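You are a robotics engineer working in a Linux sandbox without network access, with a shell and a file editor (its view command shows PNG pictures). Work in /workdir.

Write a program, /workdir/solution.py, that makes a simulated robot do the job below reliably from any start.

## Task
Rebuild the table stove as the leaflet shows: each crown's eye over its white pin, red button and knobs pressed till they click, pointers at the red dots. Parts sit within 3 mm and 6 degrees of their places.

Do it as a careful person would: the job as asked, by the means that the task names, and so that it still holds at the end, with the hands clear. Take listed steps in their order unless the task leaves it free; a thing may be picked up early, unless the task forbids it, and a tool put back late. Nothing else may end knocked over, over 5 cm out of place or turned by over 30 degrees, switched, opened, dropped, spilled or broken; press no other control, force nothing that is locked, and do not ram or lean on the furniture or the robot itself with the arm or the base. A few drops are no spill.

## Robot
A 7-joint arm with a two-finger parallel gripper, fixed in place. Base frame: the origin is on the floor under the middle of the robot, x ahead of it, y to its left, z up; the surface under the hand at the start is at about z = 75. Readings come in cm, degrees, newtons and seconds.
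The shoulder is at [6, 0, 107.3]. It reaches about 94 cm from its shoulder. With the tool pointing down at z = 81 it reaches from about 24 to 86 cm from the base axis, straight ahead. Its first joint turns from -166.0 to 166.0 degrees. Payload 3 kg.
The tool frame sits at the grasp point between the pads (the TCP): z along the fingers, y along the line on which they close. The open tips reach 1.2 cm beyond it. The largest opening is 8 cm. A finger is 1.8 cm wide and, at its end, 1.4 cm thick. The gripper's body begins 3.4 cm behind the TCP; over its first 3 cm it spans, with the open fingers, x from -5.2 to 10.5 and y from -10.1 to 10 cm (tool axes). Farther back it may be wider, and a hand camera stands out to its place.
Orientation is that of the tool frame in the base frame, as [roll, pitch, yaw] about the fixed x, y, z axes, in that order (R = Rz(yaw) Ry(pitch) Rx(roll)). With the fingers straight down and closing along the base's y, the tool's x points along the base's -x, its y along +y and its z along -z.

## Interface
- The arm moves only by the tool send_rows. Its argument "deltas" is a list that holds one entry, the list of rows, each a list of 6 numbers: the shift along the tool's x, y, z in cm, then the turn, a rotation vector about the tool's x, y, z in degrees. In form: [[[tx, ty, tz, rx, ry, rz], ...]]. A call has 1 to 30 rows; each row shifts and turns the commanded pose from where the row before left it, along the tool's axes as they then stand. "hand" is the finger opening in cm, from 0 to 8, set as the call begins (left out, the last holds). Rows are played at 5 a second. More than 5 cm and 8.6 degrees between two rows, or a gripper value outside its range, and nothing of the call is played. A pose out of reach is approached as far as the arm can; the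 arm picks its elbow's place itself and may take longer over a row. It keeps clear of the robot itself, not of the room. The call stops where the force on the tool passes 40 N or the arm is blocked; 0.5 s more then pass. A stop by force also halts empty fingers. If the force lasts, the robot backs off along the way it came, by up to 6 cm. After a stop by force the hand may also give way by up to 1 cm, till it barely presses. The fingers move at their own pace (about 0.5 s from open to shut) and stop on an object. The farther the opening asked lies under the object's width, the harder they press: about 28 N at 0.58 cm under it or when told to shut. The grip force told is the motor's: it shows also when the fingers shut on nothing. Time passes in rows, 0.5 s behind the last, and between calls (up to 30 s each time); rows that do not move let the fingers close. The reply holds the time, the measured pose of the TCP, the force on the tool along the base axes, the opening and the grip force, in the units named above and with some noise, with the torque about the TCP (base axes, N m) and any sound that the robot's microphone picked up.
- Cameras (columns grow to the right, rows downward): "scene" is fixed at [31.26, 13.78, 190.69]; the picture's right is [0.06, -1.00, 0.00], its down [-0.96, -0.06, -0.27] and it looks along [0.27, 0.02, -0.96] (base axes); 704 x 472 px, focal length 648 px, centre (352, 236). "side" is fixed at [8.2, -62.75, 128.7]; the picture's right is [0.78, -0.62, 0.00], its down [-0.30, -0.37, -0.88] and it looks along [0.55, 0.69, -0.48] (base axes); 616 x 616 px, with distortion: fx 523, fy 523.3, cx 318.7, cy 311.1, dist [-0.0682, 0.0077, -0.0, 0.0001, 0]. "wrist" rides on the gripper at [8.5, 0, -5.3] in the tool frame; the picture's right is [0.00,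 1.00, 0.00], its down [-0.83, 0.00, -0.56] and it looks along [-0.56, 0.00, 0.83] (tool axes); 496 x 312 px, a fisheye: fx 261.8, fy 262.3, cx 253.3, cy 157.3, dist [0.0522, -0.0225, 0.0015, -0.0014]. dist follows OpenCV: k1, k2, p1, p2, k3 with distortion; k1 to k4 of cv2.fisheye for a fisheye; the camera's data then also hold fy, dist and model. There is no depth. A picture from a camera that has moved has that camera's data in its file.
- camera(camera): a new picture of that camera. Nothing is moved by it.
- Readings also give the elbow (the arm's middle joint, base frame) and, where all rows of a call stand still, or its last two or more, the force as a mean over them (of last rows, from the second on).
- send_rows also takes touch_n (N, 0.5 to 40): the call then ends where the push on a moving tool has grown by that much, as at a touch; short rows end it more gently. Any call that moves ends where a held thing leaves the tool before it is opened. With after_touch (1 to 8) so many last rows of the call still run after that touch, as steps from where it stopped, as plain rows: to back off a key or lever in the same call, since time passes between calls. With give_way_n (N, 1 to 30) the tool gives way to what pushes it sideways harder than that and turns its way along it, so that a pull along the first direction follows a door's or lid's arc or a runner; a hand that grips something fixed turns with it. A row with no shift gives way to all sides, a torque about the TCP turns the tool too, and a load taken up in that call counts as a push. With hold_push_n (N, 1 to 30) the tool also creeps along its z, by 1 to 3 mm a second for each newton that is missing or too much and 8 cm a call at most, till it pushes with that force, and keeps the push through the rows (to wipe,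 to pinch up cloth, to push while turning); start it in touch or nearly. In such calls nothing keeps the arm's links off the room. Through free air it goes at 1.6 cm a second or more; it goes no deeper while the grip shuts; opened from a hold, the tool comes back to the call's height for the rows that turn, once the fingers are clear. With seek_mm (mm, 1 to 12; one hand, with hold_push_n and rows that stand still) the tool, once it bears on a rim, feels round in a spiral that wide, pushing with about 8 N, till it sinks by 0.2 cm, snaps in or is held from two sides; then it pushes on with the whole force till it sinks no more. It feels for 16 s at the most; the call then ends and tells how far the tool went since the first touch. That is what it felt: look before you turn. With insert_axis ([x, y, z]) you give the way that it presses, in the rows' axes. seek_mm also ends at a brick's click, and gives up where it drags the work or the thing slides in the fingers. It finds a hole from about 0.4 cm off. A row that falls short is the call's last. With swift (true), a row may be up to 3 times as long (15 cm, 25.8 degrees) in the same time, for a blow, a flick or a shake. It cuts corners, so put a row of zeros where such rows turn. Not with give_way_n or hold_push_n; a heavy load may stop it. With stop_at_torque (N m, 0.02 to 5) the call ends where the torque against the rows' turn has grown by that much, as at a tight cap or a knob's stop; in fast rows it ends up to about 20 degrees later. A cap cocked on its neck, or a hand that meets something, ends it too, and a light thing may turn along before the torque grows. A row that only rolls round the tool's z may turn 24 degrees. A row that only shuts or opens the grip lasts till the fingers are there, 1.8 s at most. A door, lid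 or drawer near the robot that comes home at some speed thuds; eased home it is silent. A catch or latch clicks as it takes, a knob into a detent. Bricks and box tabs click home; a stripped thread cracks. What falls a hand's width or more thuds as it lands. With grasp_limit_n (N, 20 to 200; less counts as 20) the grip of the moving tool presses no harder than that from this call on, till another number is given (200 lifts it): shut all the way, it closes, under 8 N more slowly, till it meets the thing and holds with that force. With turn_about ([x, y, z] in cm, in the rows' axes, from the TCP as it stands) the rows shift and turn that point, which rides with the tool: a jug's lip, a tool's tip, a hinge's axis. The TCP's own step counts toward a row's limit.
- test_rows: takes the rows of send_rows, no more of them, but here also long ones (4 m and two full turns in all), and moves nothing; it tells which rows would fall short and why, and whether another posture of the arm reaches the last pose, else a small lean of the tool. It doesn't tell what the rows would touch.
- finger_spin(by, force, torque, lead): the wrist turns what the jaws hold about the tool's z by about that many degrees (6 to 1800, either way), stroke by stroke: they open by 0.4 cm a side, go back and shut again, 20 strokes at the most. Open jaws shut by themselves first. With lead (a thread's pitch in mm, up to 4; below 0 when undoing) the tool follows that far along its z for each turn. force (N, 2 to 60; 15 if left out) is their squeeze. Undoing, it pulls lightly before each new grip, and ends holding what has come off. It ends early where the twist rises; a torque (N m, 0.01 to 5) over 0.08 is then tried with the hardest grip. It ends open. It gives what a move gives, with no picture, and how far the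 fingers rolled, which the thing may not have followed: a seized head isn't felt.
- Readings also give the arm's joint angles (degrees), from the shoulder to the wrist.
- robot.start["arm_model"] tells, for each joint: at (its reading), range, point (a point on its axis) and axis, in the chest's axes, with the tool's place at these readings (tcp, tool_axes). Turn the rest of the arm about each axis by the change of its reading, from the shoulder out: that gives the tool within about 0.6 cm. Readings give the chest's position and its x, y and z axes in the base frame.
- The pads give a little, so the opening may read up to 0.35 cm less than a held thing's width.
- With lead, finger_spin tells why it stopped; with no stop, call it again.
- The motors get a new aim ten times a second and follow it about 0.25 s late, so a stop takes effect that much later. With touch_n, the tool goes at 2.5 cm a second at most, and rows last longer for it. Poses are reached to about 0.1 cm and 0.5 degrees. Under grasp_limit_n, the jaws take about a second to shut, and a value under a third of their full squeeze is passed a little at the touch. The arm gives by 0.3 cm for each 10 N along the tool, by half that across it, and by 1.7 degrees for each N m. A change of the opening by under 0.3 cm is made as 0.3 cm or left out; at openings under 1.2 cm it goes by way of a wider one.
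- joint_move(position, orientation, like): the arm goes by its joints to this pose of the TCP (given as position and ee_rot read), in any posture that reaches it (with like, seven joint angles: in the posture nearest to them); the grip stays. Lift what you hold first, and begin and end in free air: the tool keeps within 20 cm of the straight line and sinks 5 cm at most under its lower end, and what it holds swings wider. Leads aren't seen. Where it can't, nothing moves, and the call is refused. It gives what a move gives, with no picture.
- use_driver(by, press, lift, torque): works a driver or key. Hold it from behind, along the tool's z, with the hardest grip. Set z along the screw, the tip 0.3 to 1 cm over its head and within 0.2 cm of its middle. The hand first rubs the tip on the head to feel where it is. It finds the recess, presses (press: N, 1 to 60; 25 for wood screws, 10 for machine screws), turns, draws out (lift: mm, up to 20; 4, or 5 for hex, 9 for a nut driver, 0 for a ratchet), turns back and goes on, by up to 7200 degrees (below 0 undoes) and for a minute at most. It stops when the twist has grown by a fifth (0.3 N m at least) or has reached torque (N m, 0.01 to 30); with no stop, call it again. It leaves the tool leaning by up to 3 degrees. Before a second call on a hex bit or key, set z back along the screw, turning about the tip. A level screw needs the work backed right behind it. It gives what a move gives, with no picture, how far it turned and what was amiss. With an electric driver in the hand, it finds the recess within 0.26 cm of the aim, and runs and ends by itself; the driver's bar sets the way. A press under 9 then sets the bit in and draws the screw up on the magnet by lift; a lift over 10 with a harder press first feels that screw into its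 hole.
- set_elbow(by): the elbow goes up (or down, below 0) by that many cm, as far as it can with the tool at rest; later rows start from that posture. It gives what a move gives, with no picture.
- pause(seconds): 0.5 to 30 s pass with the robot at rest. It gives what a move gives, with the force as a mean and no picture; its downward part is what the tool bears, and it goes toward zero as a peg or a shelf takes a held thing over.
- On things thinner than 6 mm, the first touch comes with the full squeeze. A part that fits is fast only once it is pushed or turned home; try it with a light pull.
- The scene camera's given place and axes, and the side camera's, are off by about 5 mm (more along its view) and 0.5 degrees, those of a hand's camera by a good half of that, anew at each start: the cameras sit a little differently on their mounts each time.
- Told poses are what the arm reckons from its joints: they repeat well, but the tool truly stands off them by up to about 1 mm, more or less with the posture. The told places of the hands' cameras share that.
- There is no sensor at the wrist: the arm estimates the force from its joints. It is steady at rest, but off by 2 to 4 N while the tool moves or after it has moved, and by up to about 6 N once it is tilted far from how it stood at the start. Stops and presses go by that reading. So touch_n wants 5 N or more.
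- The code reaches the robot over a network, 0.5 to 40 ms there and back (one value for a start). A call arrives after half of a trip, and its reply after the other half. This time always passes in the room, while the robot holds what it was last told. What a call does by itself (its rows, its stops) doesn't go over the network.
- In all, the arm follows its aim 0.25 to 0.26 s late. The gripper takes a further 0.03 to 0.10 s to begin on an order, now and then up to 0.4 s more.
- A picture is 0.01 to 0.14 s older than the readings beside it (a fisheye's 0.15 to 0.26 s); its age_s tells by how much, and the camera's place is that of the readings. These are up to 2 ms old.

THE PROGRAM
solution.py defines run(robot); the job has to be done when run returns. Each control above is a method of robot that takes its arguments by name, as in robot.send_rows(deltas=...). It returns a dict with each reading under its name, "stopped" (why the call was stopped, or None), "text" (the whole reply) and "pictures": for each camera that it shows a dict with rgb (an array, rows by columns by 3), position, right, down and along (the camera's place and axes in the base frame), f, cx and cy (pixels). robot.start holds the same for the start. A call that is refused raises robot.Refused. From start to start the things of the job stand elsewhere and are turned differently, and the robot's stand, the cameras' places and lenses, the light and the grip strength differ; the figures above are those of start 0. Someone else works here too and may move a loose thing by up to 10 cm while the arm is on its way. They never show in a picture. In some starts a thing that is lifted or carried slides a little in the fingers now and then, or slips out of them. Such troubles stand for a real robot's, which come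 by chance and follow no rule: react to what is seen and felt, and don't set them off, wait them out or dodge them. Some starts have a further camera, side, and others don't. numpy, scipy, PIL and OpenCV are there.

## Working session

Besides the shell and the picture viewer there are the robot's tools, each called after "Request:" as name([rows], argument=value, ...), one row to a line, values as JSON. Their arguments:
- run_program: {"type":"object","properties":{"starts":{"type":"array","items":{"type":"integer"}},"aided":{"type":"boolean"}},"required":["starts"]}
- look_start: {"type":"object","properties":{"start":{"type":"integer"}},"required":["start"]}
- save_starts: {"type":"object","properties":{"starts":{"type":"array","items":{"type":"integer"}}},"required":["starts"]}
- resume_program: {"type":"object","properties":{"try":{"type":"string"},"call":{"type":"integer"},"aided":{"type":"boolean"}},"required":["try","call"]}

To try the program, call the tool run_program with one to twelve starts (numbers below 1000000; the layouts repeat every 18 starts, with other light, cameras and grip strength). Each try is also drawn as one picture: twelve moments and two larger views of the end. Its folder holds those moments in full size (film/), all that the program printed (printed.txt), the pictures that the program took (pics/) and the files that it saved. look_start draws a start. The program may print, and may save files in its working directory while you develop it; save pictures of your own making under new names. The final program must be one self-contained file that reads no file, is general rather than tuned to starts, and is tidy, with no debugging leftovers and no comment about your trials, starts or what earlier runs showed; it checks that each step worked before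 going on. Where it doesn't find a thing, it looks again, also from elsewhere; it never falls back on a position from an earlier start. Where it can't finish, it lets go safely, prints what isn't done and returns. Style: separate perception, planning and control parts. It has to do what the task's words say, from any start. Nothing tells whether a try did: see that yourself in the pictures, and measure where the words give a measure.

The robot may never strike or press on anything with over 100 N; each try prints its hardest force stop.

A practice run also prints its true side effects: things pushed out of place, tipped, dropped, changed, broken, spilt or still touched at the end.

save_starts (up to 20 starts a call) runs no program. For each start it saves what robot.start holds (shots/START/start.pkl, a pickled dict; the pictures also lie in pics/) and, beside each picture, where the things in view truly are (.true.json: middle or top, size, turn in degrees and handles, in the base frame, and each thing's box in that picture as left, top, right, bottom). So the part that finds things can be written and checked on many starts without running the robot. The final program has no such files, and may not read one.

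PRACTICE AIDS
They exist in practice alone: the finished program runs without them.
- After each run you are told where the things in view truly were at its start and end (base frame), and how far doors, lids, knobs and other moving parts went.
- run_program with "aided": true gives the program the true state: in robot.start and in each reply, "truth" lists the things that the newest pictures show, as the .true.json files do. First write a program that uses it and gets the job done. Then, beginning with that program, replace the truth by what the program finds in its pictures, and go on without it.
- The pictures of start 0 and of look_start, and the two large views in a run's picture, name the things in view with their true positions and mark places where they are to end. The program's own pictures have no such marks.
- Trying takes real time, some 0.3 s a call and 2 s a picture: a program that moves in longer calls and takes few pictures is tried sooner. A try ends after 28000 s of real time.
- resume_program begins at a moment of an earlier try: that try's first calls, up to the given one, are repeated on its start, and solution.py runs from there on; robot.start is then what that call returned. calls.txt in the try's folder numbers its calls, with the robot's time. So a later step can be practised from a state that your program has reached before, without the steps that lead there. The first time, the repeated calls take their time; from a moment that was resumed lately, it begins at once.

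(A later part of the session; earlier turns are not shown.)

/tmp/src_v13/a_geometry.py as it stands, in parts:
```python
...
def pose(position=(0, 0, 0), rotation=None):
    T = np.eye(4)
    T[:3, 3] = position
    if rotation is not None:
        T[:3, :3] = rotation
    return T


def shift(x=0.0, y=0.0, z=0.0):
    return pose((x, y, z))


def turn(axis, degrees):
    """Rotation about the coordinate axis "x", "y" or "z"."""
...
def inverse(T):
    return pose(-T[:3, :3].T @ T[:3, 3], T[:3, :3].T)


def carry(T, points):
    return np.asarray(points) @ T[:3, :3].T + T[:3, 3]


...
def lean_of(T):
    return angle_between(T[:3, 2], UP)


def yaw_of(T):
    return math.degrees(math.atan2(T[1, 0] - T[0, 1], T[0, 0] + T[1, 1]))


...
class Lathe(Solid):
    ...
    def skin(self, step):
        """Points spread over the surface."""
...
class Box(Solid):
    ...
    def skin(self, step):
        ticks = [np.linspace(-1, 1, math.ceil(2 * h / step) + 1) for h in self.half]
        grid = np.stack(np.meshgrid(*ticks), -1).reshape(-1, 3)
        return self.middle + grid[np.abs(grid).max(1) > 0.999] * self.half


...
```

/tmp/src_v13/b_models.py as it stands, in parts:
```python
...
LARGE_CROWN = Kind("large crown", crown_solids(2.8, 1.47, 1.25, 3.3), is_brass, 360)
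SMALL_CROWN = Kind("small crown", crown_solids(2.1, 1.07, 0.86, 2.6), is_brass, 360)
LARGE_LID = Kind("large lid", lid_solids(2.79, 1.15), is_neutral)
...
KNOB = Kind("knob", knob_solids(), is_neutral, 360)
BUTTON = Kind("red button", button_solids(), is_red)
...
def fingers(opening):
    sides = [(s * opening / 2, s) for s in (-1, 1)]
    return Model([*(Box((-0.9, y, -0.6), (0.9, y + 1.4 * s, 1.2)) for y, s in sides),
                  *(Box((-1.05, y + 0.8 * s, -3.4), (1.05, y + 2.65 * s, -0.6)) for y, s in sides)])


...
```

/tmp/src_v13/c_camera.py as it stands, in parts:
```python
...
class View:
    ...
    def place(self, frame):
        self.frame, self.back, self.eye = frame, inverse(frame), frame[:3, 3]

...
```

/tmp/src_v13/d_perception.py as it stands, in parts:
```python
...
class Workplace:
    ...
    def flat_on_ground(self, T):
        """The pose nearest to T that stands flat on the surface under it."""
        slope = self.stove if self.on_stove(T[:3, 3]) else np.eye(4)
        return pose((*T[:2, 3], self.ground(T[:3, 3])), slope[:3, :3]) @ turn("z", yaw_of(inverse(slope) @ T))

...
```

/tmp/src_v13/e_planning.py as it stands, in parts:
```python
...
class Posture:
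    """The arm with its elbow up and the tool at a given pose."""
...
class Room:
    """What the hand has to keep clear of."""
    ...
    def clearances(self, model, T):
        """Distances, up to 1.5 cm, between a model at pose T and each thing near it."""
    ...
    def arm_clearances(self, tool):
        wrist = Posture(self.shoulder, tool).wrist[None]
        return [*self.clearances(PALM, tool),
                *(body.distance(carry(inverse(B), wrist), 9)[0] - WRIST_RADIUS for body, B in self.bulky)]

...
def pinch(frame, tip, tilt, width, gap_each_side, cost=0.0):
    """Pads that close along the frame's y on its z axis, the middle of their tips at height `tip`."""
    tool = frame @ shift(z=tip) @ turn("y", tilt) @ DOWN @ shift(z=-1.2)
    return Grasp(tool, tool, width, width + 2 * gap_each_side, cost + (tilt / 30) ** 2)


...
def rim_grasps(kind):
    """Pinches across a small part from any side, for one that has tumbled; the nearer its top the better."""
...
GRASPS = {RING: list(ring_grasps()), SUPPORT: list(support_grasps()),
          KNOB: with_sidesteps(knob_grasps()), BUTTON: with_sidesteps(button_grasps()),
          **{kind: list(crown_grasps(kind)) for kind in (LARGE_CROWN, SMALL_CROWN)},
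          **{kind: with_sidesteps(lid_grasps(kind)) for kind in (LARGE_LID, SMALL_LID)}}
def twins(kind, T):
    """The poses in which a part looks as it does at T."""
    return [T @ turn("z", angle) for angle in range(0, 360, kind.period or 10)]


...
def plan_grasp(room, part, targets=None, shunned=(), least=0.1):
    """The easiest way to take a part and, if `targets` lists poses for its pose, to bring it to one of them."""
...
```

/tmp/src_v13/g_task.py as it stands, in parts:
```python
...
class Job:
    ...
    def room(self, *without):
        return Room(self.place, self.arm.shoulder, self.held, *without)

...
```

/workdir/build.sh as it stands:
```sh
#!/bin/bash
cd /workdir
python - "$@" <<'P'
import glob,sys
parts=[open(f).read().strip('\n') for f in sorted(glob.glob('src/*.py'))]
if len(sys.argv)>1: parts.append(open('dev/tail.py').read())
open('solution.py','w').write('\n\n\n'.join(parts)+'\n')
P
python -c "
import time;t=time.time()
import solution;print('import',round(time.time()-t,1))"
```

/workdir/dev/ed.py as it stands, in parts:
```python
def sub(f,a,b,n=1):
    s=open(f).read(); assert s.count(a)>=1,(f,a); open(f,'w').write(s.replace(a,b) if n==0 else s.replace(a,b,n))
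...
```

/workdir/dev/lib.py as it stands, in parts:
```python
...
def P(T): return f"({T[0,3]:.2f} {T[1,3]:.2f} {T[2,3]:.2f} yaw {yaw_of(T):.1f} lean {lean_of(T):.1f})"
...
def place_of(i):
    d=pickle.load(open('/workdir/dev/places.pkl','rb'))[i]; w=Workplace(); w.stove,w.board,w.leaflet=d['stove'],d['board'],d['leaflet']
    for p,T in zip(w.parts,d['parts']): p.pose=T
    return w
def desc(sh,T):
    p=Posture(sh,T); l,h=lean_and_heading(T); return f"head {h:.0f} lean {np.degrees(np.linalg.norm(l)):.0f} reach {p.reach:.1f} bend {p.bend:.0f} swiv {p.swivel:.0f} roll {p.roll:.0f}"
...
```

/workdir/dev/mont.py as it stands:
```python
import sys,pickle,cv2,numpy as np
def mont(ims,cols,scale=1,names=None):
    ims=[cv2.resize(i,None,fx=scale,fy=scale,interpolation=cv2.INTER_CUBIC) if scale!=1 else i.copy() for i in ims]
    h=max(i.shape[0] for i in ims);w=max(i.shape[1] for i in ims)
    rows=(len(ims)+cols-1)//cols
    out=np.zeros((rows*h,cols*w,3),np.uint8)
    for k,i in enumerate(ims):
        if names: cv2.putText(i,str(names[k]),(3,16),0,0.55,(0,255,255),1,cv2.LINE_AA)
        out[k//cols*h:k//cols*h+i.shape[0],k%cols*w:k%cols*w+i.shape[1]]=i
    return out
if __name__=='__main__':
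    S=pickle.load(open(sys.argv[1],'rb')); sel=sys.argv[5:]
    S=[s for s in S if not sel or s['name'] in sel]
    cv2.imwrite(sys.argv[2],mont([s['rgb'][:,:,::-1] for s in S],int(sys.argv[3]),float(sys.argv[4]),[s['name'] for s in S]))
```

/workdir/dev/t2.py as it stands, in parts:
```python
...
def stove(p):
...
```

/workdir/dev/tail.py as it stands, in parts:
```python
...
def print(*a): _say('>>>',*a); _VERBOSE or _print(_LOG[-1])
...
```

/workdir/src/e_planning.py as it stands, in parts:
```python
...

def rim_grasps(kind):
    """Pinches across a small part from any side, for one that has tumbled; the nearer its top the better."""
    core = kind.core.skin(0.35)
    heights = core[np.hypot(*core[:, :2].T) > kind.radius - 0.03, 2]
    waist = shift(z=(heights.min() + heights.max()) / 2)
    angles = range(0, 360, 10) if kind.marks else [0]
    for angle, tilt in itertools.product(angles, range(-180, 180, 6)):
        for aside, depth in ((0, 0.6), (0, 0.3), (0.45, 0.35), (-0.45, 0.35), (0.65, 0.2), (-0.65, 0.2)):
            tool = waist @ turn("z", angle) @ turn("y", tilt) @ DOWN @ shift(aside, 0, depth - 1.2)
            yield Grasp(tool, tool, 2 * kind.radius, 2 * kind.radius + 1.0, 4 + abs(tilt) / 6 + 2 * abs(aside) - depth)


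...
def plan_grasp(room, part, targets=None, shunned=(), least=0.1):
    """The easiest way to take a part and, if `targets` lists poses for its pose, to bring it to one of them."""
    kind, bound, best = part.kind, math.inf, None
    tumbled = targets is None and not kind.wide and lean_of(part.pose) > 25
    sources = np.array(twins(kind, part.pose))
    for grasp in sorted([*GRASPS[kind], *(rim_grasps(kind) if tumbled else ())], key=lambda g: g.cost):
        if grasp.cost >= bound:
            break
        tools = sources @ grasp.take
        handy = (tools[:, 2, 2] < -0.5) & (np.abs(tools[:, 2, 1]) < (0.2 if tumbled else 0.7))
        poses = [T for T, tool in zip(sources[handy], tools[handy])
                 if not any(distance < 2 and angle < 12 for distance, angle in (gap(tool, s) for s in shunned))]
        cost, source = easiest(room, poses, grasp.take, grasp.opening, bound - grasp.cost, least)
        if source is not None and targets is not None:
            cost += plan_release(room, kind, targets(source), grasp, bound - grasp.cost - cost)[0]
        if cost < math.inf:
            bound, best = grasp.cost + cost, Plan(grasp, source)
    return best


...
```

```bash
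cd /workdir && cat dev/ed.py && cat > /tmp/e1.py <<'EOF'
exec(open('dev/ed.py').read())
sub(E,'''def rim_grasps(kind):
    """Pinches across a small part from any side, for one that has tumbled; the nearer its top the better."""
    core = kind.core.skin(0.35)
    heights = core[np.hypot(*core[:, :2].T) > kind.radius - 0.03, 2]
    waist = shift(z=(heights.min() + heights.max()) / 2)
''','''def rim_of(kind):
    """The heights between which a part's core is widest."""
    core = kind.core.skin(0.35)
    heights = core[np.hypot(*core[:, :2].T) > kind.radius - 0.03, 2]
    return heights.min(), heights.max()


def shallow_grasps(kind):
    """Pinches with the fingers' ends on the top of a small part's rim, from any side; enough to move it aside."""
    level = rim_of(kind)[1] - 0.6
    for angle, tilt in itertools.product(range(0, 360, 5) if kind.marks else [0], range(-42, 43, 6)):
        corner = 0.9 * math.sin(math.radians(tilt))
        aside = float(np.clip(tilt / 40, -0.6, 0.6))
        grasp = pinch(turn("z", angle), level + abs(corner), tilt, 2 * kind.radius, 0.4, 4.0)
        yield grasp


def tumbled_grasps(kind):
    """Pinches across a small part that has tumbled, from any side; the nearer its top the better."""
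    waist = shift(z=np.mean(rim_of(kind)))
''')
EOF
python - <<'EOF'
import os
os.chdir('/workdir')
exec(open('dev/lib.py').read())
for k in (KNOB,LARGE_CROWN,SMALL_CROWN,LARGE_LID,BUTTON):
    core=k.core.skin(0.35); h=core[np.hypot(*core[:,:2].T)>k.radius-0.03,2]; print(k.name,h.min(),h.max())
g=pinch(np.eye(4),1.0,20,3.6,0.4)
print(carry(g.take,np.array([[0.9,0,1.2],[-0.9,0,1.2],[0,0,1.2]])))
EOF
```

```text
def sub(f,a,b,n=1):
    s=open(f).read(); assert s.count(a)>=1,(f,a); open(f,'w').write(s.replace(a,b) if n==0 else s.replace(a,b,n))
def between(f,a,b,new):
    s=open(f).read(); i=s.index(a); j=s.index(b,i) if b else len(s); open(f,'w').write(s[:i]+new+s[j:])
A,B,C,D,E,F,G=[f'/workdir/src/{x}.py' for x in ('a_geometry','b_models','c_camera','d_perception','e_planning','f_control','g_task')]
TAIL='/workdir/dev/tail.py'
knob 0.0 0.8
large crown 0.9 2.1
small crown 0.9 2.1
large lid 0.7 1.39
red button 0.0 1.62
[[-0.84572336  0.          1.30781813]
 [ 0.84572336  0.          0.69218187]
 [ 0.          0.          1.        ]]
```

```bash
cd /workdir && export OMP_NUM_THREADS=1 OPENBLAS_NUM_THREADS=1 && cat > /tmp/e1.py <<'EOF'
exec(open('dev/ed.py').read())
sub(E,'''def rim_grasps(kind):
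    """Pinches across a small part from any side, for one that has tumbled; the nearer its top the better."""
    core = kind.core.skin(0.35)
    heights = core[np.hypot(*core[:, :2].T) > kind.radius - 0.03, 2]
    waist = shift(z=(heights.min() + heights.max()) / 2)
''','''def rim_of(kind):
    """The heights between which a part's core is widest."""
    core = kind.core.skin(0.35)
    heights = core[np.hypot(*core[:, :2].T) > kind.radius - 0.03, 2]
    return heights.min(), heights.max()


def shallow_grasps(kind):
    """Pinches on the top of a small part's rim, from any side; they serve to move it out of a tight place."""
    level = rim_of(kind)[1] - 0.6
    for angle, tilt in itertools.product(range(0, 360, 5) if kind.marks else [0], range(-42, 43, 6)):
        frame = turn("z", angle) @ shift(-np.clip(tilt / 30, -0.5, 0.5))
        yield pinch(frame, level + 0.9 * math.sin(math.radians(abs(tilt))), tilt, 2 * kind.radius, 0.35, 5.0)


def tumbled_grasps(kind):
    """Pinches across a small part that has tumbled, from any side; the nearer its top the better."""
    waist = shift(z=np.mean(rim_of(kind)))
''')
sub(E,'''    kind, bound, best = part.kind, math.inf, None
    tumbled = targets is None and not kind.wide and lean_of(part.pose) > 25
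    sources = np.array(twins(kind, part.pose))
    for grasp in sorted([*GRASPS[kind], *(rim_grasps(kind) if tumbled else ())], key=lambda g: g.cost):
''','''    kind, bound, best = part.kind, math.inf, None
    grasps, tumbled = GRASPS[kind], False
    if targets is None and not kind.wide:
        tumbled = lean_of(part.pose) > 25
        grasps = [*grasps, *(tumbled_grasps(kind) if tumbled else shallow_grasps(kind))]
    sources = np.array(twins(kind, part.pose))
    for grasp in sorted(grasps, key=lambda g: g.cost):
''')
EOF
python /tmp/e1.py; grep -n rim_grasps src/*.py dev/tail.py; (timeout 500 python dev/t118.py 1 250 > /tmp/o1.txt &  timeout 500 python dev/t118.py 2 250 > /tmp/o2.txt; wait); cat /tmp/o1.txt /tmp/o2.txt | cut -d'|' -f1-3 | sort | uniq -c; grep -h -E 'NONE|tight' /tmp/o1.txt /tmp/o2.txt | sort
```

```text
    121 knob | moved | ok 
      7 knob | wall | NONE 
     35 knob | wall | ok 
      6 large crown | moved | NONE 
      2 large crown | moved | nb 
      8 large crown | moved | ok 
      4 large crown | wall | NONE 
      1 large crown | wall | nb 
     18 large crown | wall | ok 
      1 large lid | moved | NONE 
      4 large lid | moved | nb 
     22 large lid | moved | ok 
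      5 large lid | wall | NONE 
     15 large lid | wall | ok 
     80 red button | moved | ok 
      3 red button | moved | tight 
      5 red button | wall | NONE 
     15 red button | wall | ok 
      2 small crown | moved | NONE 
     41 small crown | moved | ok 
     17 small crown | wall | ok 
      1 small lid | moved | nb 
     63 small lid | moved | ok 
      5 small lid | wall | NONE 
     19 small lid | wall | ok 
knob | wall | NONE | 12 gap 2.2 stove 2.2 [ 15.5 -15.9] yaw 145 dist 40 t 3.2
knob | wall | NONE | 15 gap 1.2 stove 1.2 [ 14.7 -15. ] yaw -21 dist 41 t 3.2
knob | wall | NONE | 17 gap 1.9 stove 1.9 [-19.5  15.3] yaw 61 dist 82 t 2.2
knob | wall | NONE | 2 gap 1.7 stove 1.7 [-0.8 15.5] yaw -20 dist 78 t 6.3
knob | wall | NONE | 2 gap 2.0 stove 2.0 [ 14.1 -15.8] yaw -56 dist 45 t 3.4
knob | wall | NONE | 3 gap 2.5 stove 4.1 [-17.4  17.9] yaw 14 dist 85 t 1.2
knob | wall | NONE | 5 gap 2.2 stove 2.2 [ 16.4 -15.9] yaw -170 dist 40 t 2.9
large crown | moved | NONE | 1 gap 3.9 stove 9.0 [-27.7  23.2] yaw 28 dist 93 t 0.8
large crown | moved | NONE | 10 gap 0.8 stove 0.8 [-20.4  14.7] yaw 138 dist 84 t 3.8
large crown | moved | NONE | 17 gap 1.6 stove 9.0 [-25.4  23.8] yaw -139 dist 92 t 0.9
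large crown | moved | NONE | 2 gap 0.7 stove 9.0 [-24.2  24.5] yaw 15 dist 94 t 0.9
large crown | moved | NONE | 5 gap 2.5 stove 9.0 [-26.7  24. ] yaw -75 dist 93 t 0.8
large crown | moved | NONE | 8 gap 0.6 stove 6.8 [-26.1  17.3] yaw 176 dist 89 t 1.1
large crown | wall | NONE | 13 gap 1.6 stove 1.6 [ 12.1 -17.4] yaw 18 dist 40 t 3.7
large crown | wall | NONE | 13 gap 2.0 stove 2.0 [  7.8 -16.8] yaw 130 dist 41 t 4.2
large crown | wall | NONE | 17 gap 2.3 stove 2.3 [  2.4 -17.1] yaw 92 dist 43 t 4.0
large crown | wall | NONE | 9 gap 1.4 stove 1.4 [ 14.3 -16.2] yaw 163 dist 40 t 4.2
large lid | moved | NONE | 2 gap 1.3 stove 1.3 [-20.   15.5] yaw 3 dist 84 t 2.4
large lid | wall | NONE | 11 gap 1.6 stove 1.6 [-22.3  -2.8] yaw 5 dist 82 t 2.8
large lid | wall | NONE | 12 gap 2.7 stove 2.7 [ 13.1 -17.5] yaw -57 dist 39 t 4.0
large lid | wall | NONE | 16 gap 0.5 stove 0.5 [-21.3  -2. ] yaw 63 dist 34 t 5.2
large lid | wall | NONE | 17 gap 2.8 stove 2.8 [  3.3 -17.6] yaw -3 dist 42 t 4.1
large lid | wall | NONE | 3 gap 2.4 stove 2.6 [-0.8 17.4] yaw -29 dist 81 t 4.0
red button | moved | tight | 10 gap 3.0 stove 3.0 [ 21.4 -13.7] yaw 153 dist 48 t 4.7
red button | moved | tight | 15 gap 6.8 stove 6.8 [ 25.5 -13.7] yaw 75 dist 42 t 3.0
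red button | moved | tight | 7 gap 6.2 stove 6.2 [25.1 -5.6] yaw 122 dist 45 t 3.3
red button | wall | NONE | 1 gap 0.8 stove 0.8 [ -3.3 -13.6] yaw 172 dist 49 t 13.3
red button | wall | NONE | 12 gap 3.7 stove 4.5 [-13.4  17.4] yaw 126 dist 81 t 6.2
red button | wall | NONE | 13 gap 1.3 stove 1.3 [-4.5 14.2] yaw -97 dist 75 t 15.0
red button | wall | NONE | 16 gap 2.0 stove 2.0 [-20.9   1.9] yaw 36 dist 38 t 11.1
red button | wall | NONE | 5 gap 1.1 stove 1.1 [ -6.4 -14. ] yaw -149 dist 50 t 11.7
small crown | moved | NONE | 14 gap 0.4 stove 9.0 [-23.8  28.2] yaw 9 dist 82 t 1.8
small crown | moved | NONE | 3 gap 2.6 stove 9.0 [25.5 24.3] yaw -31 dist 88 t 0.8
small lid | wall | NONE | 13 gap 2.3 stove 3.9 [-12.  18.] yaw 76 dist 81 t 3.9
small lid | wall | NONE | 17 gap 2.6 stove 3.7 [-9.  17.8] yaw 103 dist 80 t 5.2
small lid | wall | NONE | 3 gap 1.9 stove 1.9 [-13.  16.] yaw 91 dist 82 t 4.0
small lid | wall | NONE | 8 gap 2.3 stove 4.1 [-12.4  18.2] yaw -85 dist 84 t 2.0
small lid | wall | NONE | 8 gap 3.0 stove 3.0 [  5.7 -17.1] yaw 26 dist 45 t 4.6
```

```bash
cd /workdir && export OMP_NUM_THREADS=1 OPENBLAS_NUM_THREADS=1 && cat > dev/t119.py <<'EOF'
exec(open('dev/lib.py').read())
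sh=np.array([6,0,107.3])
def mk(L,k,xy,yaw):
    w=place_of(L); p=w.parts[k]
    for q in w.parts[:k]: q.seated=True; q.pose=w.stove@q.seat
    T=w.stove@shift(*xy,0); p.pose=w.flat_on_ground(shift(T[0,3],T[1,3],76.2)@turn('z',yaw_of(w.stove)+yaw)); return w,p
for L,k,xy,yaw in [(12,8,(15.5,-15.9),145),(17,4,(3.3,-17.6),0),(8,5,(5.7,-17.1),0),(15,10,(25.5,-13.7),0),(13,2,(7.8,-16.8),130)]:
    w,p=mk(L,k,xy,yaw); room=Room(w,sh,p); print(L,p.name,P(p.pose),'stove',P(w.stove),plan_grasp(room,p) is not None)
    for q in w.parts:
        if not q.seated and q is not p and q.pose is not None and np.linalg.norm(q.middle-p.middle)<16: print('   nb',q.name,np.round(carry(inverse(w.stove),q.middle),1))
    for a in (0,180):
      for tilt in (-12,0,12):
        g=pinch(turn('z',0),rim_of(p.kind)[1]-0.6+abs(tilt)/60,tilt,2*p.kind.radius,0.35)
        T=shift(*p.pose[:3,3])@turn('z',yaw_of(w.stove)+90+a)@g.take
        print('  ',a,tilt,desc(sh,T),'cost',round(Posture(sh,T).cost,2),np.round(room.arm_clearances(T),2),np.round(room.clearances(fingers(round(g.opening,1)),T),2))
EOF
python dev/t119.py
```

```text
12 left knob (46.02 5.48 75.00 yaw 55.0 lean 0.0) stove (61.92 20.98 81.79 yaw -90.0 lean 0.0) False
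   nb red button [ 27.1 -18.2  -5.9]
   0 -12 head 0 lean 12 reach 45.3 bend 10 swiv 6 roll 15 cost inf [1.5  0.37 1.5  1.5  1.5  0.36 2.5  2.5  2.5  2.5  2.5 ] [0.21 1.5  1.5  1.5  1.5 ]
   0 0 head 0 lean 0 reach 33.2 bend 7 swiv 0 roll 8 cost inf [ 1.5  -0.79  1.5   1.5   1.5  -0.79  1.5   2.5   2.5   2.5   2.5   2.5 ] [0.2 1.5 1.5 1.5 1.5]
   0 12 head 0 lean 12 reach 37.3 bend 26 swiv 3 roll 4 cost 0.06 [ 1.5  -1.8   1.5   1.5   1.5  -1.23  1.5   1.5   2.5   2.5   2.5   2.5
  2.5 ] [0.21 1.5  1.5  1.5  1.5 ]
   180 -12 head 180 lean 12 reach 37.3 bend 26 swiv 3 roll -176 cost 0.07 [ 1.5  -2.73  1.5   1.5   1.5  -0.85  1.13  1.5   1.47  1.5   2.5   2.5
  2.5   2.5   2.5 ] [0.21 1.5  1.5  1.5  1.5 ]
   180 0 head 180 lean 0 reach 33.2 bend 7 swiv 0 roll -172 cost inf [ 1.5  -0.89  1.5   1.5   1.5  -0.59  1.5   1.5   1.5   2.5   2.5   2.5
  2.5   2.5 ] [0.2 1.5 1.5 1.5 1.5]
   180 12 head 180 lean 12 reach 45.3 bend 10 swiv 6 roll -165 cost inf [1.5  1.19 1.5  1.5  1.5  1.21 1.5  2.5  2.5  2.5  2.5  2.5 ] [0.21 1.5  1.5  1.5  1.5 ]
17 large lid (44.31 17.68 75.00 yaw -90.0 lean 0.0) stove (61.91 20.98 81.78 yaw -90.0 lean 0.0) True
   0 -12 head 0 lean 12 reach 46.0 bend 13 swiv 11 roll 39 cost inf [1.5 1.5 1.5 1.5 1.5 2.5 2.5 2.5 2.5 2.5] [0.8 1.5 1.5 1.5 1.5]
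   0 0 head 0 lean 0 reach 34.7 bend 10 swiv 0 roll 25 cost inf [1.5 0.4 1.5 1.5 1.5 0.4 2.5 2.5 2.5 2.5 2.5] [0.79 1.5  1.5  1.5  1.5 ]
   0 12 head 0 lean 12 reach 38.7 bend 28 swiv 9 roll 14 cost 0.02 [ 1.5  -0.69  1.5   1.5   1.5  -0.93  1.5   2.5   2.5   2.5   2.5   2.5 ] [0.8 1.5 1.5 1.5 1.5]
   180 -12 head 180 lean 12 reach 38.7 bend 28 swiv 9 roll -166 cost 0.02 [ 1.5  -2.23  1.5   1.5   1.5  -1.04  1.39  2.5   2.5   2.5   2.5   2.5 ] [0.8 1.5 1.5 1.5 1.5]
   180 0 head 180 lean 0 reach 34.7 bend 10 swiv 0 roll -155 cost inf [ 1.5  -0.3   1.5   1.5   1.5  -0.11  1.39  2.5   2.5   2.5   2.5   2.5 ] [0.79 1.5  1.5  1.5  1.5 ]
   180 12 head 180 lean 12 reach 46.0 bend 13 swiv 11 roll -141 cost inf [1.5 1.5 1.5 1.5 1.5 1.5 1.5 2.5 2.5 2.5 2.5 2.5] [0.8 1.5 1.5 1.5 1.5]
8 small lid (49.81 10.30 75.00 yaw -90.0 lean 0.0) stove (66.91 16.00 81.78 yaw -90.0 lean 0.0) False
   0 -12 head 0 lean 12 reach 49.1 bend 15 swiv 3 roll 18 cost 0.86 [1.5 1.5 1.5 1.5 1.5 1.5 2.5 2.5 2.5 2.5 2.5] [0.8 1.5 1.5 1.5 1.5]
   0 0 head 0 lean 0 reach 37.5 bend 13 swiv 0 roll 13 cost inf [ 1.5 -0.1  1.5  1.5  1.5 -0.1  2.5  2.5  2.5  2.5  2.5] [0.79 1.5  1.5  1.5  1.5 ]
   0 12 head 0 lean 12 reach 41.6 bend 31 swiv 4 roll 8 cost 0.0 [ 1.5  -1.19  1.5   1.5   1.5  -0.93  0.35  2.5   2.5   2.5   2.5   2.5 ] [0.8 1.5 1.5 1.5 1.5]
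   180 -12 head 180 lean 12 reach 41.6 bend 31 swiv 4 roll -172 cost 0.0 [ 1.5  -2.23  1.5   1.5   1.5  -1.17 -0.75  2.5   2.5   2.5   2.5   2.5 ] [0.8 1.5 1.5 1.5 1.5]
   180 0 head 180 lean 0 reach 37.5 bend 13 swiv 0 roll -167 cost inf [ 1.5 -0.3  1.5  1.5  1.5 -0.  -0.1  2.5  2.5  2.5  2.5  2.5] [0.79 1.5  1.5  1.5  1.5 ]
   180 12 head 180 lean 12 reach 49.1 bend 15 swiv 3 roll -162 cost 0.86 [1.5 1.5 1.5 1.5 1.5 1.5 1.5 2.5 2.5 2.5 2.5 2.5] [0.8 1.5 1.5 1.5 1.5]
15 red button (48.22 -4.50 75.00 yaw -90.0 lean 0.0) stove (61.92 21.00 81.79 yaw -90.0 lean 0.0) False
   0 -12 head 0 lean 12 reach 47.1 bend 13 swiv 3 roll -10 cost inf [1.5  0.65 1.5  1.5  1.5  0.65 1.5  2.5  2.5  2.5  2.5  2.5 ] [1.03 1.5  0.24 1.5  1.5 ]
   0 0 head 0 lean 0 reach 34.9 bend 11 swiv 0 roll -6 cost inf [ 1.5  -0.35  1.5   1.5   1.5  -0.35  1.5   2.5   2.5   2.5   2.5   2.5 ] [1.02 1.5  0.09 1.5  1.5 ]
   0 12 head 0 lean 12 reach 39.2 bend 29 swiv 2 roll -4 cost 0.0 [ 1.5  -1.26  1.5   1.5   1.5  -1.2   1.5   1.5   1.5   2.5   2.5   2.5
  2.5   2.5 ] [1.03 1.5  0.11 1.5  1.5 ]
   180 -12 head 180 lean 12 reach 39.2 bend 29 swiv 2 roll -184 cost 0.15 [ 1.5  -1.26  1.5   1.5   1.5  -1.2   1.5   1.5   1.5   2.5   2.5   2.5
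  2.5   2.5 ] [1.03 1.5  0.11 1.5  1.5 ]
   180 0 head 180 lean 0 reach 34.9 bend 11 swiv 0 roll -186 cost inf [ 1.5  -0.35  1.5   1.5   1.5  -0.35  1.5   1.5   1.5   2.5   2.5   2.5
  2.5   2.5 ] [1.02 1.5  0.09 1.5  1.5 ]
   180 12 head 180 lean 12 reach 47.1 bend 13 swiv 3 roll -190 cost inf [1.5  0.65 1.5  1.5  1.5  0.65 1.5  1.5  2.5  2.5  2.5  2.5  2.5 ] [1.03 1.5  0.24 1.5  1.5 ]
13 large crown (45.12 13.20 75.00 yaw 40.0 lean 0.0) stove (61.92 21.00 81.79 yaw -90.0 lean 0.0) False
   0 -12 head 0 lean 12 reach 45.4 bend 13 swiv 9 roll 30 cost inf [1.5 1.5 1.5 1.5 1.5 1.5 2.5 2.5 2.5 2.5 2.5] [1.5 1.5 1.5 1.5 1.5]
   0 0 head 0 lean 0 reach 33.7 bend 10 swiv 0 roll 19 cost inf [1.5  0.51 1.5  1.5  1.5  0.51 1.49 2.5  2.5  2.5  2.5  2.5 ] [1.5 1.5 1.5 1.5 1.5]
   0 12 head 0 lean 12 reach 37.8 bend 28 swiv 6 roll 11 cost 0.01 [ 1.5  -0.5   1.5   1.5   1.5  -0.32  0.2   2.5   2.5   2.5   2.5   2.5 ] [1.5 1.5 1.5 1.5 1.5]
   180 -12 head 180 lean 12 reach 37.8 bend 28 swiv 6 roll -169 cost 0.01 [ 1.5  -1.52  1.5   1.5   1.5  -0.86 -0.8   1.5   1.5   2.5   2.5   2.5
  2.5   2.5 ] [1.5 1.5 1.5 1.5 1.5]
   180 0 head 180 lean 0 reach 33.7 bend 10 swiv 0 roll -161 cost inf [ 1.5   0.41  1.5   1.5   1.5   0.41 -0.23  2.5   2.5   2.5   2.5   2.5 ] [1.5 1.5 1.5 1.5 1.5]
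   180 12 head 180 lean 12 reach 45.4 bend 13 swiv 9 roll -150 cost inf [1.5  1.5  1.5  1.5  1.5  1.5  1.09 2.5  2.5  2.5  2.5  2.5 ] [1.5 1.5 1.5 1.5 1.5]
```

```bash
cd /workdir && export OMP_NUM_THREADS=1 OPENBLAS_NUM_THREADS=1 && cat dev/f.sh; dev/f.sh 069_start201 335 375 170; python dev/mk.py dev/x5.py 069_start201@353 && tail -8 solution.py | cut -c1-150
```

```text
#!/bin/bash
grep -v "  fit in\|  identify\|turn in\|is_home\|candidates\|find_snag\|swing_to\|draw_in" /workdir/runs/$1/log.txt | awk -F'[# ]' -v a=$2 -v b=$3 '$2>=a && $2<b' | cut -c1-${4:-180}
#341 t513 examine left knob at [20.8 59.9 76.5] -> False (20.83 59.88 76.14 yaw -0.4 lean 0.1)
#344 t527 take_stock left knob (24.96 64.77 76.20 yaw 9.5 lean 0.1); right knob (58.75 33.80 76.20 yaw -75.8 lean 0.2); red button (52.62 20.68 75.00 yaw -0.0 lean 0.1)
#353 t546 examine left knob at [25.  64.8 76.6] -> True (24.90 64.75 76.16 yaw 6.7 lean 0.0)
#353 t546 plan_grasp left knob NONE
#353 t546 plan_grasp left knob NONE
#353 t546 plan_grasp left knob NONE
#353 t546 >>> The left knob: no grasp is in reach.
#363 t558 examine left knob at [24.9 64.7 76.6] -> True (24.89 64.74 76.20 yaw 6.8 lean 0.0)
#363 t558 plan_grasp left knob NONE
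#363 t558 plan_grasp left knob NONE
#363 t558 plan_grasp left knob NONE
#363 t558 >>> The left knob: no grasp is in reach.
#373 t570 examine left knob at [24.9 64.7 76.6] -> True (24.87 64.74 76.15 yaw 6.5 lean 0.1)
#373 t570 plan_grasp left knob NONE
#373 t570 plan_grasp left knob NONE
#373 t570 plan_grasp left knob NONE
#373 t570 >>> The left knob: no grasp is in reach.
    _print(f"#{len(_R[0].log)-1}",tag,[(t['name'][:6],t['centre'],t.get('yaw'),t.get('tilt')) for t in r.get('truth',[]) if any(x in t['name'] for x i

def _run(robot):
    j=_job(robot); j.get_bearings=lambda:None
    try:
        j.rebuild(); j.park()
    except (Setback,Impasse) as e: print(e); j.let_go()
    print(j.undone())
```

Request:
resume_program(try="069_start201", call=353)

```text
start 201: the program ran to its end; ended at 808 s after 183 calls; force stops 0; side effects: none; picture: runs/070_start201/film.png
truly, at the start (base frame, cm): cream table stove middle [43.6, 52.1, 80.0], turned -45.0 degrees; steel drip ring middle [14.5, 72.5, 76.9], turned -45.0 degrees; large brass crown middle [37.5, 79.0, 77.2], turned -70.0 degrees; large black burner lid middle [30.8, 72.7, 76.9], turned -45.0 degrees; round pan support middle [26.4, 84.6, 78.5], turned -55.0 degrees; steel drip ring middle [64.6, 22.0, 76.9], turned -48.0 degrees; small brass crown middle [70.5, 46.0, 77.2], turned -20.0 degrees; small black burner lid middle [64.2, 39.3, 76.9], turned -45.0 degrees; round pan support middle [76.2, 34.9, 78.5], turned -35.0 degrees; black stove knob middle [20.8, 60.0, 77.4], turned -1.0 degrees; black stove knob middle [58.8, 33.9, 77.4], turned -75.0 degrees; red spark button middle [52.8, 20.6, 75.9], turned -23.0 degrees
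truly, at the end (base frame, cm): cream table stove middle [43.6, 52.1, 80.0], turned -45.0 degrees; steel drip ring middle [39.1, 60.0, 82.4], turned -116.0 degrees; large brass crown middle [39.5, 60.4, 83.2], turned -44.0 degrees; large black burner lid middle [39.1, 60.1, 84.3], turned 156.0 degrees; round pan support middle [39.1, 60.0, 84.0], turned 45.0 degrees; steel drip ring middle [51.5, 47.6, 82.4], turned -22.0 degrees; small brass crown middle [51.9, 47.9, 83.2], turned -44.0 degrees; small black burner lid middle [51.5, 47.6, 84.3], turned -180.0 degrees; round pan support middle [51.6, 47.7, 84.0], turned 135.0 degrees; black stove knob middle [30.8, 51.8, 83.0], turned -45.0 degrees; black stove knob middle [43.3, 39.3, 83.0], turned -46.0 degrees; red spark button middle [37.1, 45.5, 82.6], turned -32.0 degrees
state 069_start201@353
#183 t808 >>> []
```

```bash
cd /workdir && dev/f.sh 070_start201 0 200 190 | head -50; cp -r src /tmp/src_v14; ./build.sh dev
```

```text
#10 t555 examine left knob at [20.8 59.9 76.5] -> False (20.83 59.88 76.14 yaw -0.4 lean 0.1)
#13 t569 take_stock left knob (24.96 64.76 76.20 yaw 9.2 lean 0.1); right knob (58.75 33.81 76.20 yaw -77.2 lean 0.3); red button (52.66 20.74 75.00 yaw -0.0 lean 0.1)
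#22 t588 examine left knob at [25.  64.8 76.6] -> True (24.89 64.74 76.21 yaw 6.8 lean 0.1)
#22 t588 plan_grasp left knob NONE
#22 t588 plan_grasp left knob cost 5.2 [0.08 -0.13 1.56 | -12.6 7.3 119.5] head 127 lean 12 reach 61.9 bend 51 roll -43
#28 t598   refit score 0.59 marks 0.55 change [0.00 -0.04 -0.03 | 0.3 0.3 0.3]
#33 t606 plan_set_down (16.83 66.95 76.20 yaw -45.0 lean 0.0) head 75 lean 12 reach 63.8 bend 58 roll 5
#38 t615    ! stopped in row 16: the force on the tool changed by as much  None [16.65, 66.69, 77.69] [1.2, -2.2, 2.5] 3.48 
#40 t618 advance ==== left knob False
#51 t630 examine left knob at [16.7 66.8 76.6] -> True (16.75 66.83 76.18 yaw -45.9 lean 0.1)
#51 t630 plan_grasp left knob cost 0.0 [0.00 0.00 2.75 | 0.0 0.0 90.0] head 44 lean 0 reach 59.4 bend 39 roll 37
#57 t640   refit score 0.65 marks 0.53 change [-0.03 -0.00 -0.01 | 0.4 -0.2 0.4]
#64 t649 find_in_hand score 0.69 change [0.11 0.03 -0.04 | -0.2 -3.0 -0.3] width 1.22
#67 t654 find_in_hand score 0.68 change [0.02 -0.01 0.00 | 0.0 0.4 0.1] width 1.22
#71 t657 find_in_hand score 0.71 change [-0.06 -0.03 0.06 | 0.3 0.2 0.1] width 1.22
#75 t662    ! stopped in row 8: the force on the tool changed by as much a None [30.76, 51.6, 85.65] [0.3, -1.3, 1.3] 1.22 
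#76 t664    ! stopped in row 4: the force on the tool changed by as much a None [30.77, 51.6, 85.66] [0.3, -1.6, 1.1] 1.22 
#77 t666    ! stopped in row 3: it sank and bears again, or is held from t None [30.76, 51.64, 84.61] [0.7, -1.1, 0.5] 1.22 
#82 t671    ! None snap [30.76, 51.7, 84.44] [-1.5, -6.4, 16.6] 1.22 
#83 t672 insert left knob True left [-0.01 0.04 -0.06 | -0.0 0.8 -0.0] head 45 lean 2 reach 48.0 bend 31 roll 21 j7 29.7
#88 t678 sits_well left knob True 1v [-0.00 -0.01 0.03 | 0.4 -0.0 -0.3] sight 1.00
#88 t678 advance ==== left knob True
#97 t689 examine right knob at [58.7 33.8 76.6] -> True (58.76 33.79 76.12 yaw -75.0 lean 0.1)
#97 t689 plan_grasp right knob cost 2.2 [0.25 -0.00 2.72 | 18.8 -0.0 179.0] head 105 lean 12 reach 53.7 bend 31 roll -93
#103 t697   refit score 0.88 marks 0.86 change [-0.03 -0.04 -0.01 | 0.2 -0.2 0.1]
#109 t705 find_in_hand score 0.84 change [-0.04 0.00 0.03 | 0.5 -0.4 0.0] width 3.33
#114 t711 find_in_hand score 0.77 change [0.08 -0.06 0.00 | 0.0 -1.3 0.2] width 3.33
#118 t714 find_in_hand score 0.81 change [-0.03 0.02 -0.02 | 0.0 0.3 0.1] width 3.33
#121 t721    ! stopped in row 20: the force on the tool changed by as much  None [43.48, 39.13, 84.47] [0.1, -1.5, 2.6] 3.33 
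#126 t726    ! None snap [43.44, 39.13, 84.31] [-5.1, -4.2, 19.8] 3.33 
#127 t727 insert right knob True left [-0.03 -0.00 0.03 | -0.2 0.3 -0.0] head 135 lean 13 reach 45.8 bend 33 roll -111 j7 -91.2
#132 t733 sits_well right knob True 1v [0.00 -0.00 -0.03 | -0.2 -0.9 -0.6] sight 0.94
#132 t733 advance ==== right knob True
#141 t744 hole_seen 1.22 (52.76 20.56 74.92 yaw 0.0 lean 0.0) 2v
#141 t744 hole_seen 1.22 (52.76 20.56 74.92 yaw -7.0 lean 0.0) 2v
#141 t744 examine red button at [52.7 20.7 75.9] -> True (52.76 20.56 74.92 yaw -7.0 lean 0.0)
#141 t744 plan_grasp red button cost 0.0 [0.13 0.00 1.74 | 0.0 6.0 0.0] head 53 lean 6 reach 45.3 bend 27 roll -23
#147 t751   refit score 0.77 marks 1.00 change [0.02 0.02 -0.02 | -0.0 0.0 -0.0]
#153 t759 find_in_hand score 0.94 change [-0.11 -0.01 -0.02 | -0.0 -1.9 -0.0] width 1.71
#157 t765 find_in_hand score 0.95 change [0.00 0.05 -0.01 | -0.6 0.7 0.3] width 1.71
#161 t768 find_in_hand score 0.89 change [0.01 -0.03 0.01 | 0.1 -0.9 -0.3] width 1.71
#165 t774    ! stopped in row 8: the force on the tool changed by as much a None [37.25, 45.64, 84.3] [-0.6, -0.7, 1.2] 1.71 
#166 t775    ! stopped in row 4: the force on the tool changed by as much a None [37.23, 45.63, 84.26] [-0.8, -0.9, 0.6] 1.71 
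#167 t778    ! stopped in row 3: it sank and bears again, or is held from t snap [37.2, 45.67, 83.42] [-1.0, -1.3, 1.2] 1.71 
#167 t778 insert red button True left [-0.01 0.00 -0.04 | -0.2 -0.2 0.2] head 45 lean 4 reach 47.8 bend 35 roll 9 j7 21.3
#172 t784 sits_well red button True 1v [-0.01 -0.01 0.02 | 0.7 0.8 0.0] sight 1.00
#172 t784 advance ==== red button True
#181 t794 sits_well red button True 3v [-0.00 0.01 -0.02 | 0.4 0.3 0.0] sight 0.78
#181 t794 sits_well right knob True 3v [-0.00 -0.00 -0.01 | 0.0 -0.1 -1.4] sight 1.00
#181 t794 sits_well left knob True 3v [-0.02 -0.01 -0.04 | -0.0 -0.2 -0.8] sight 0.85
import 0.9
```

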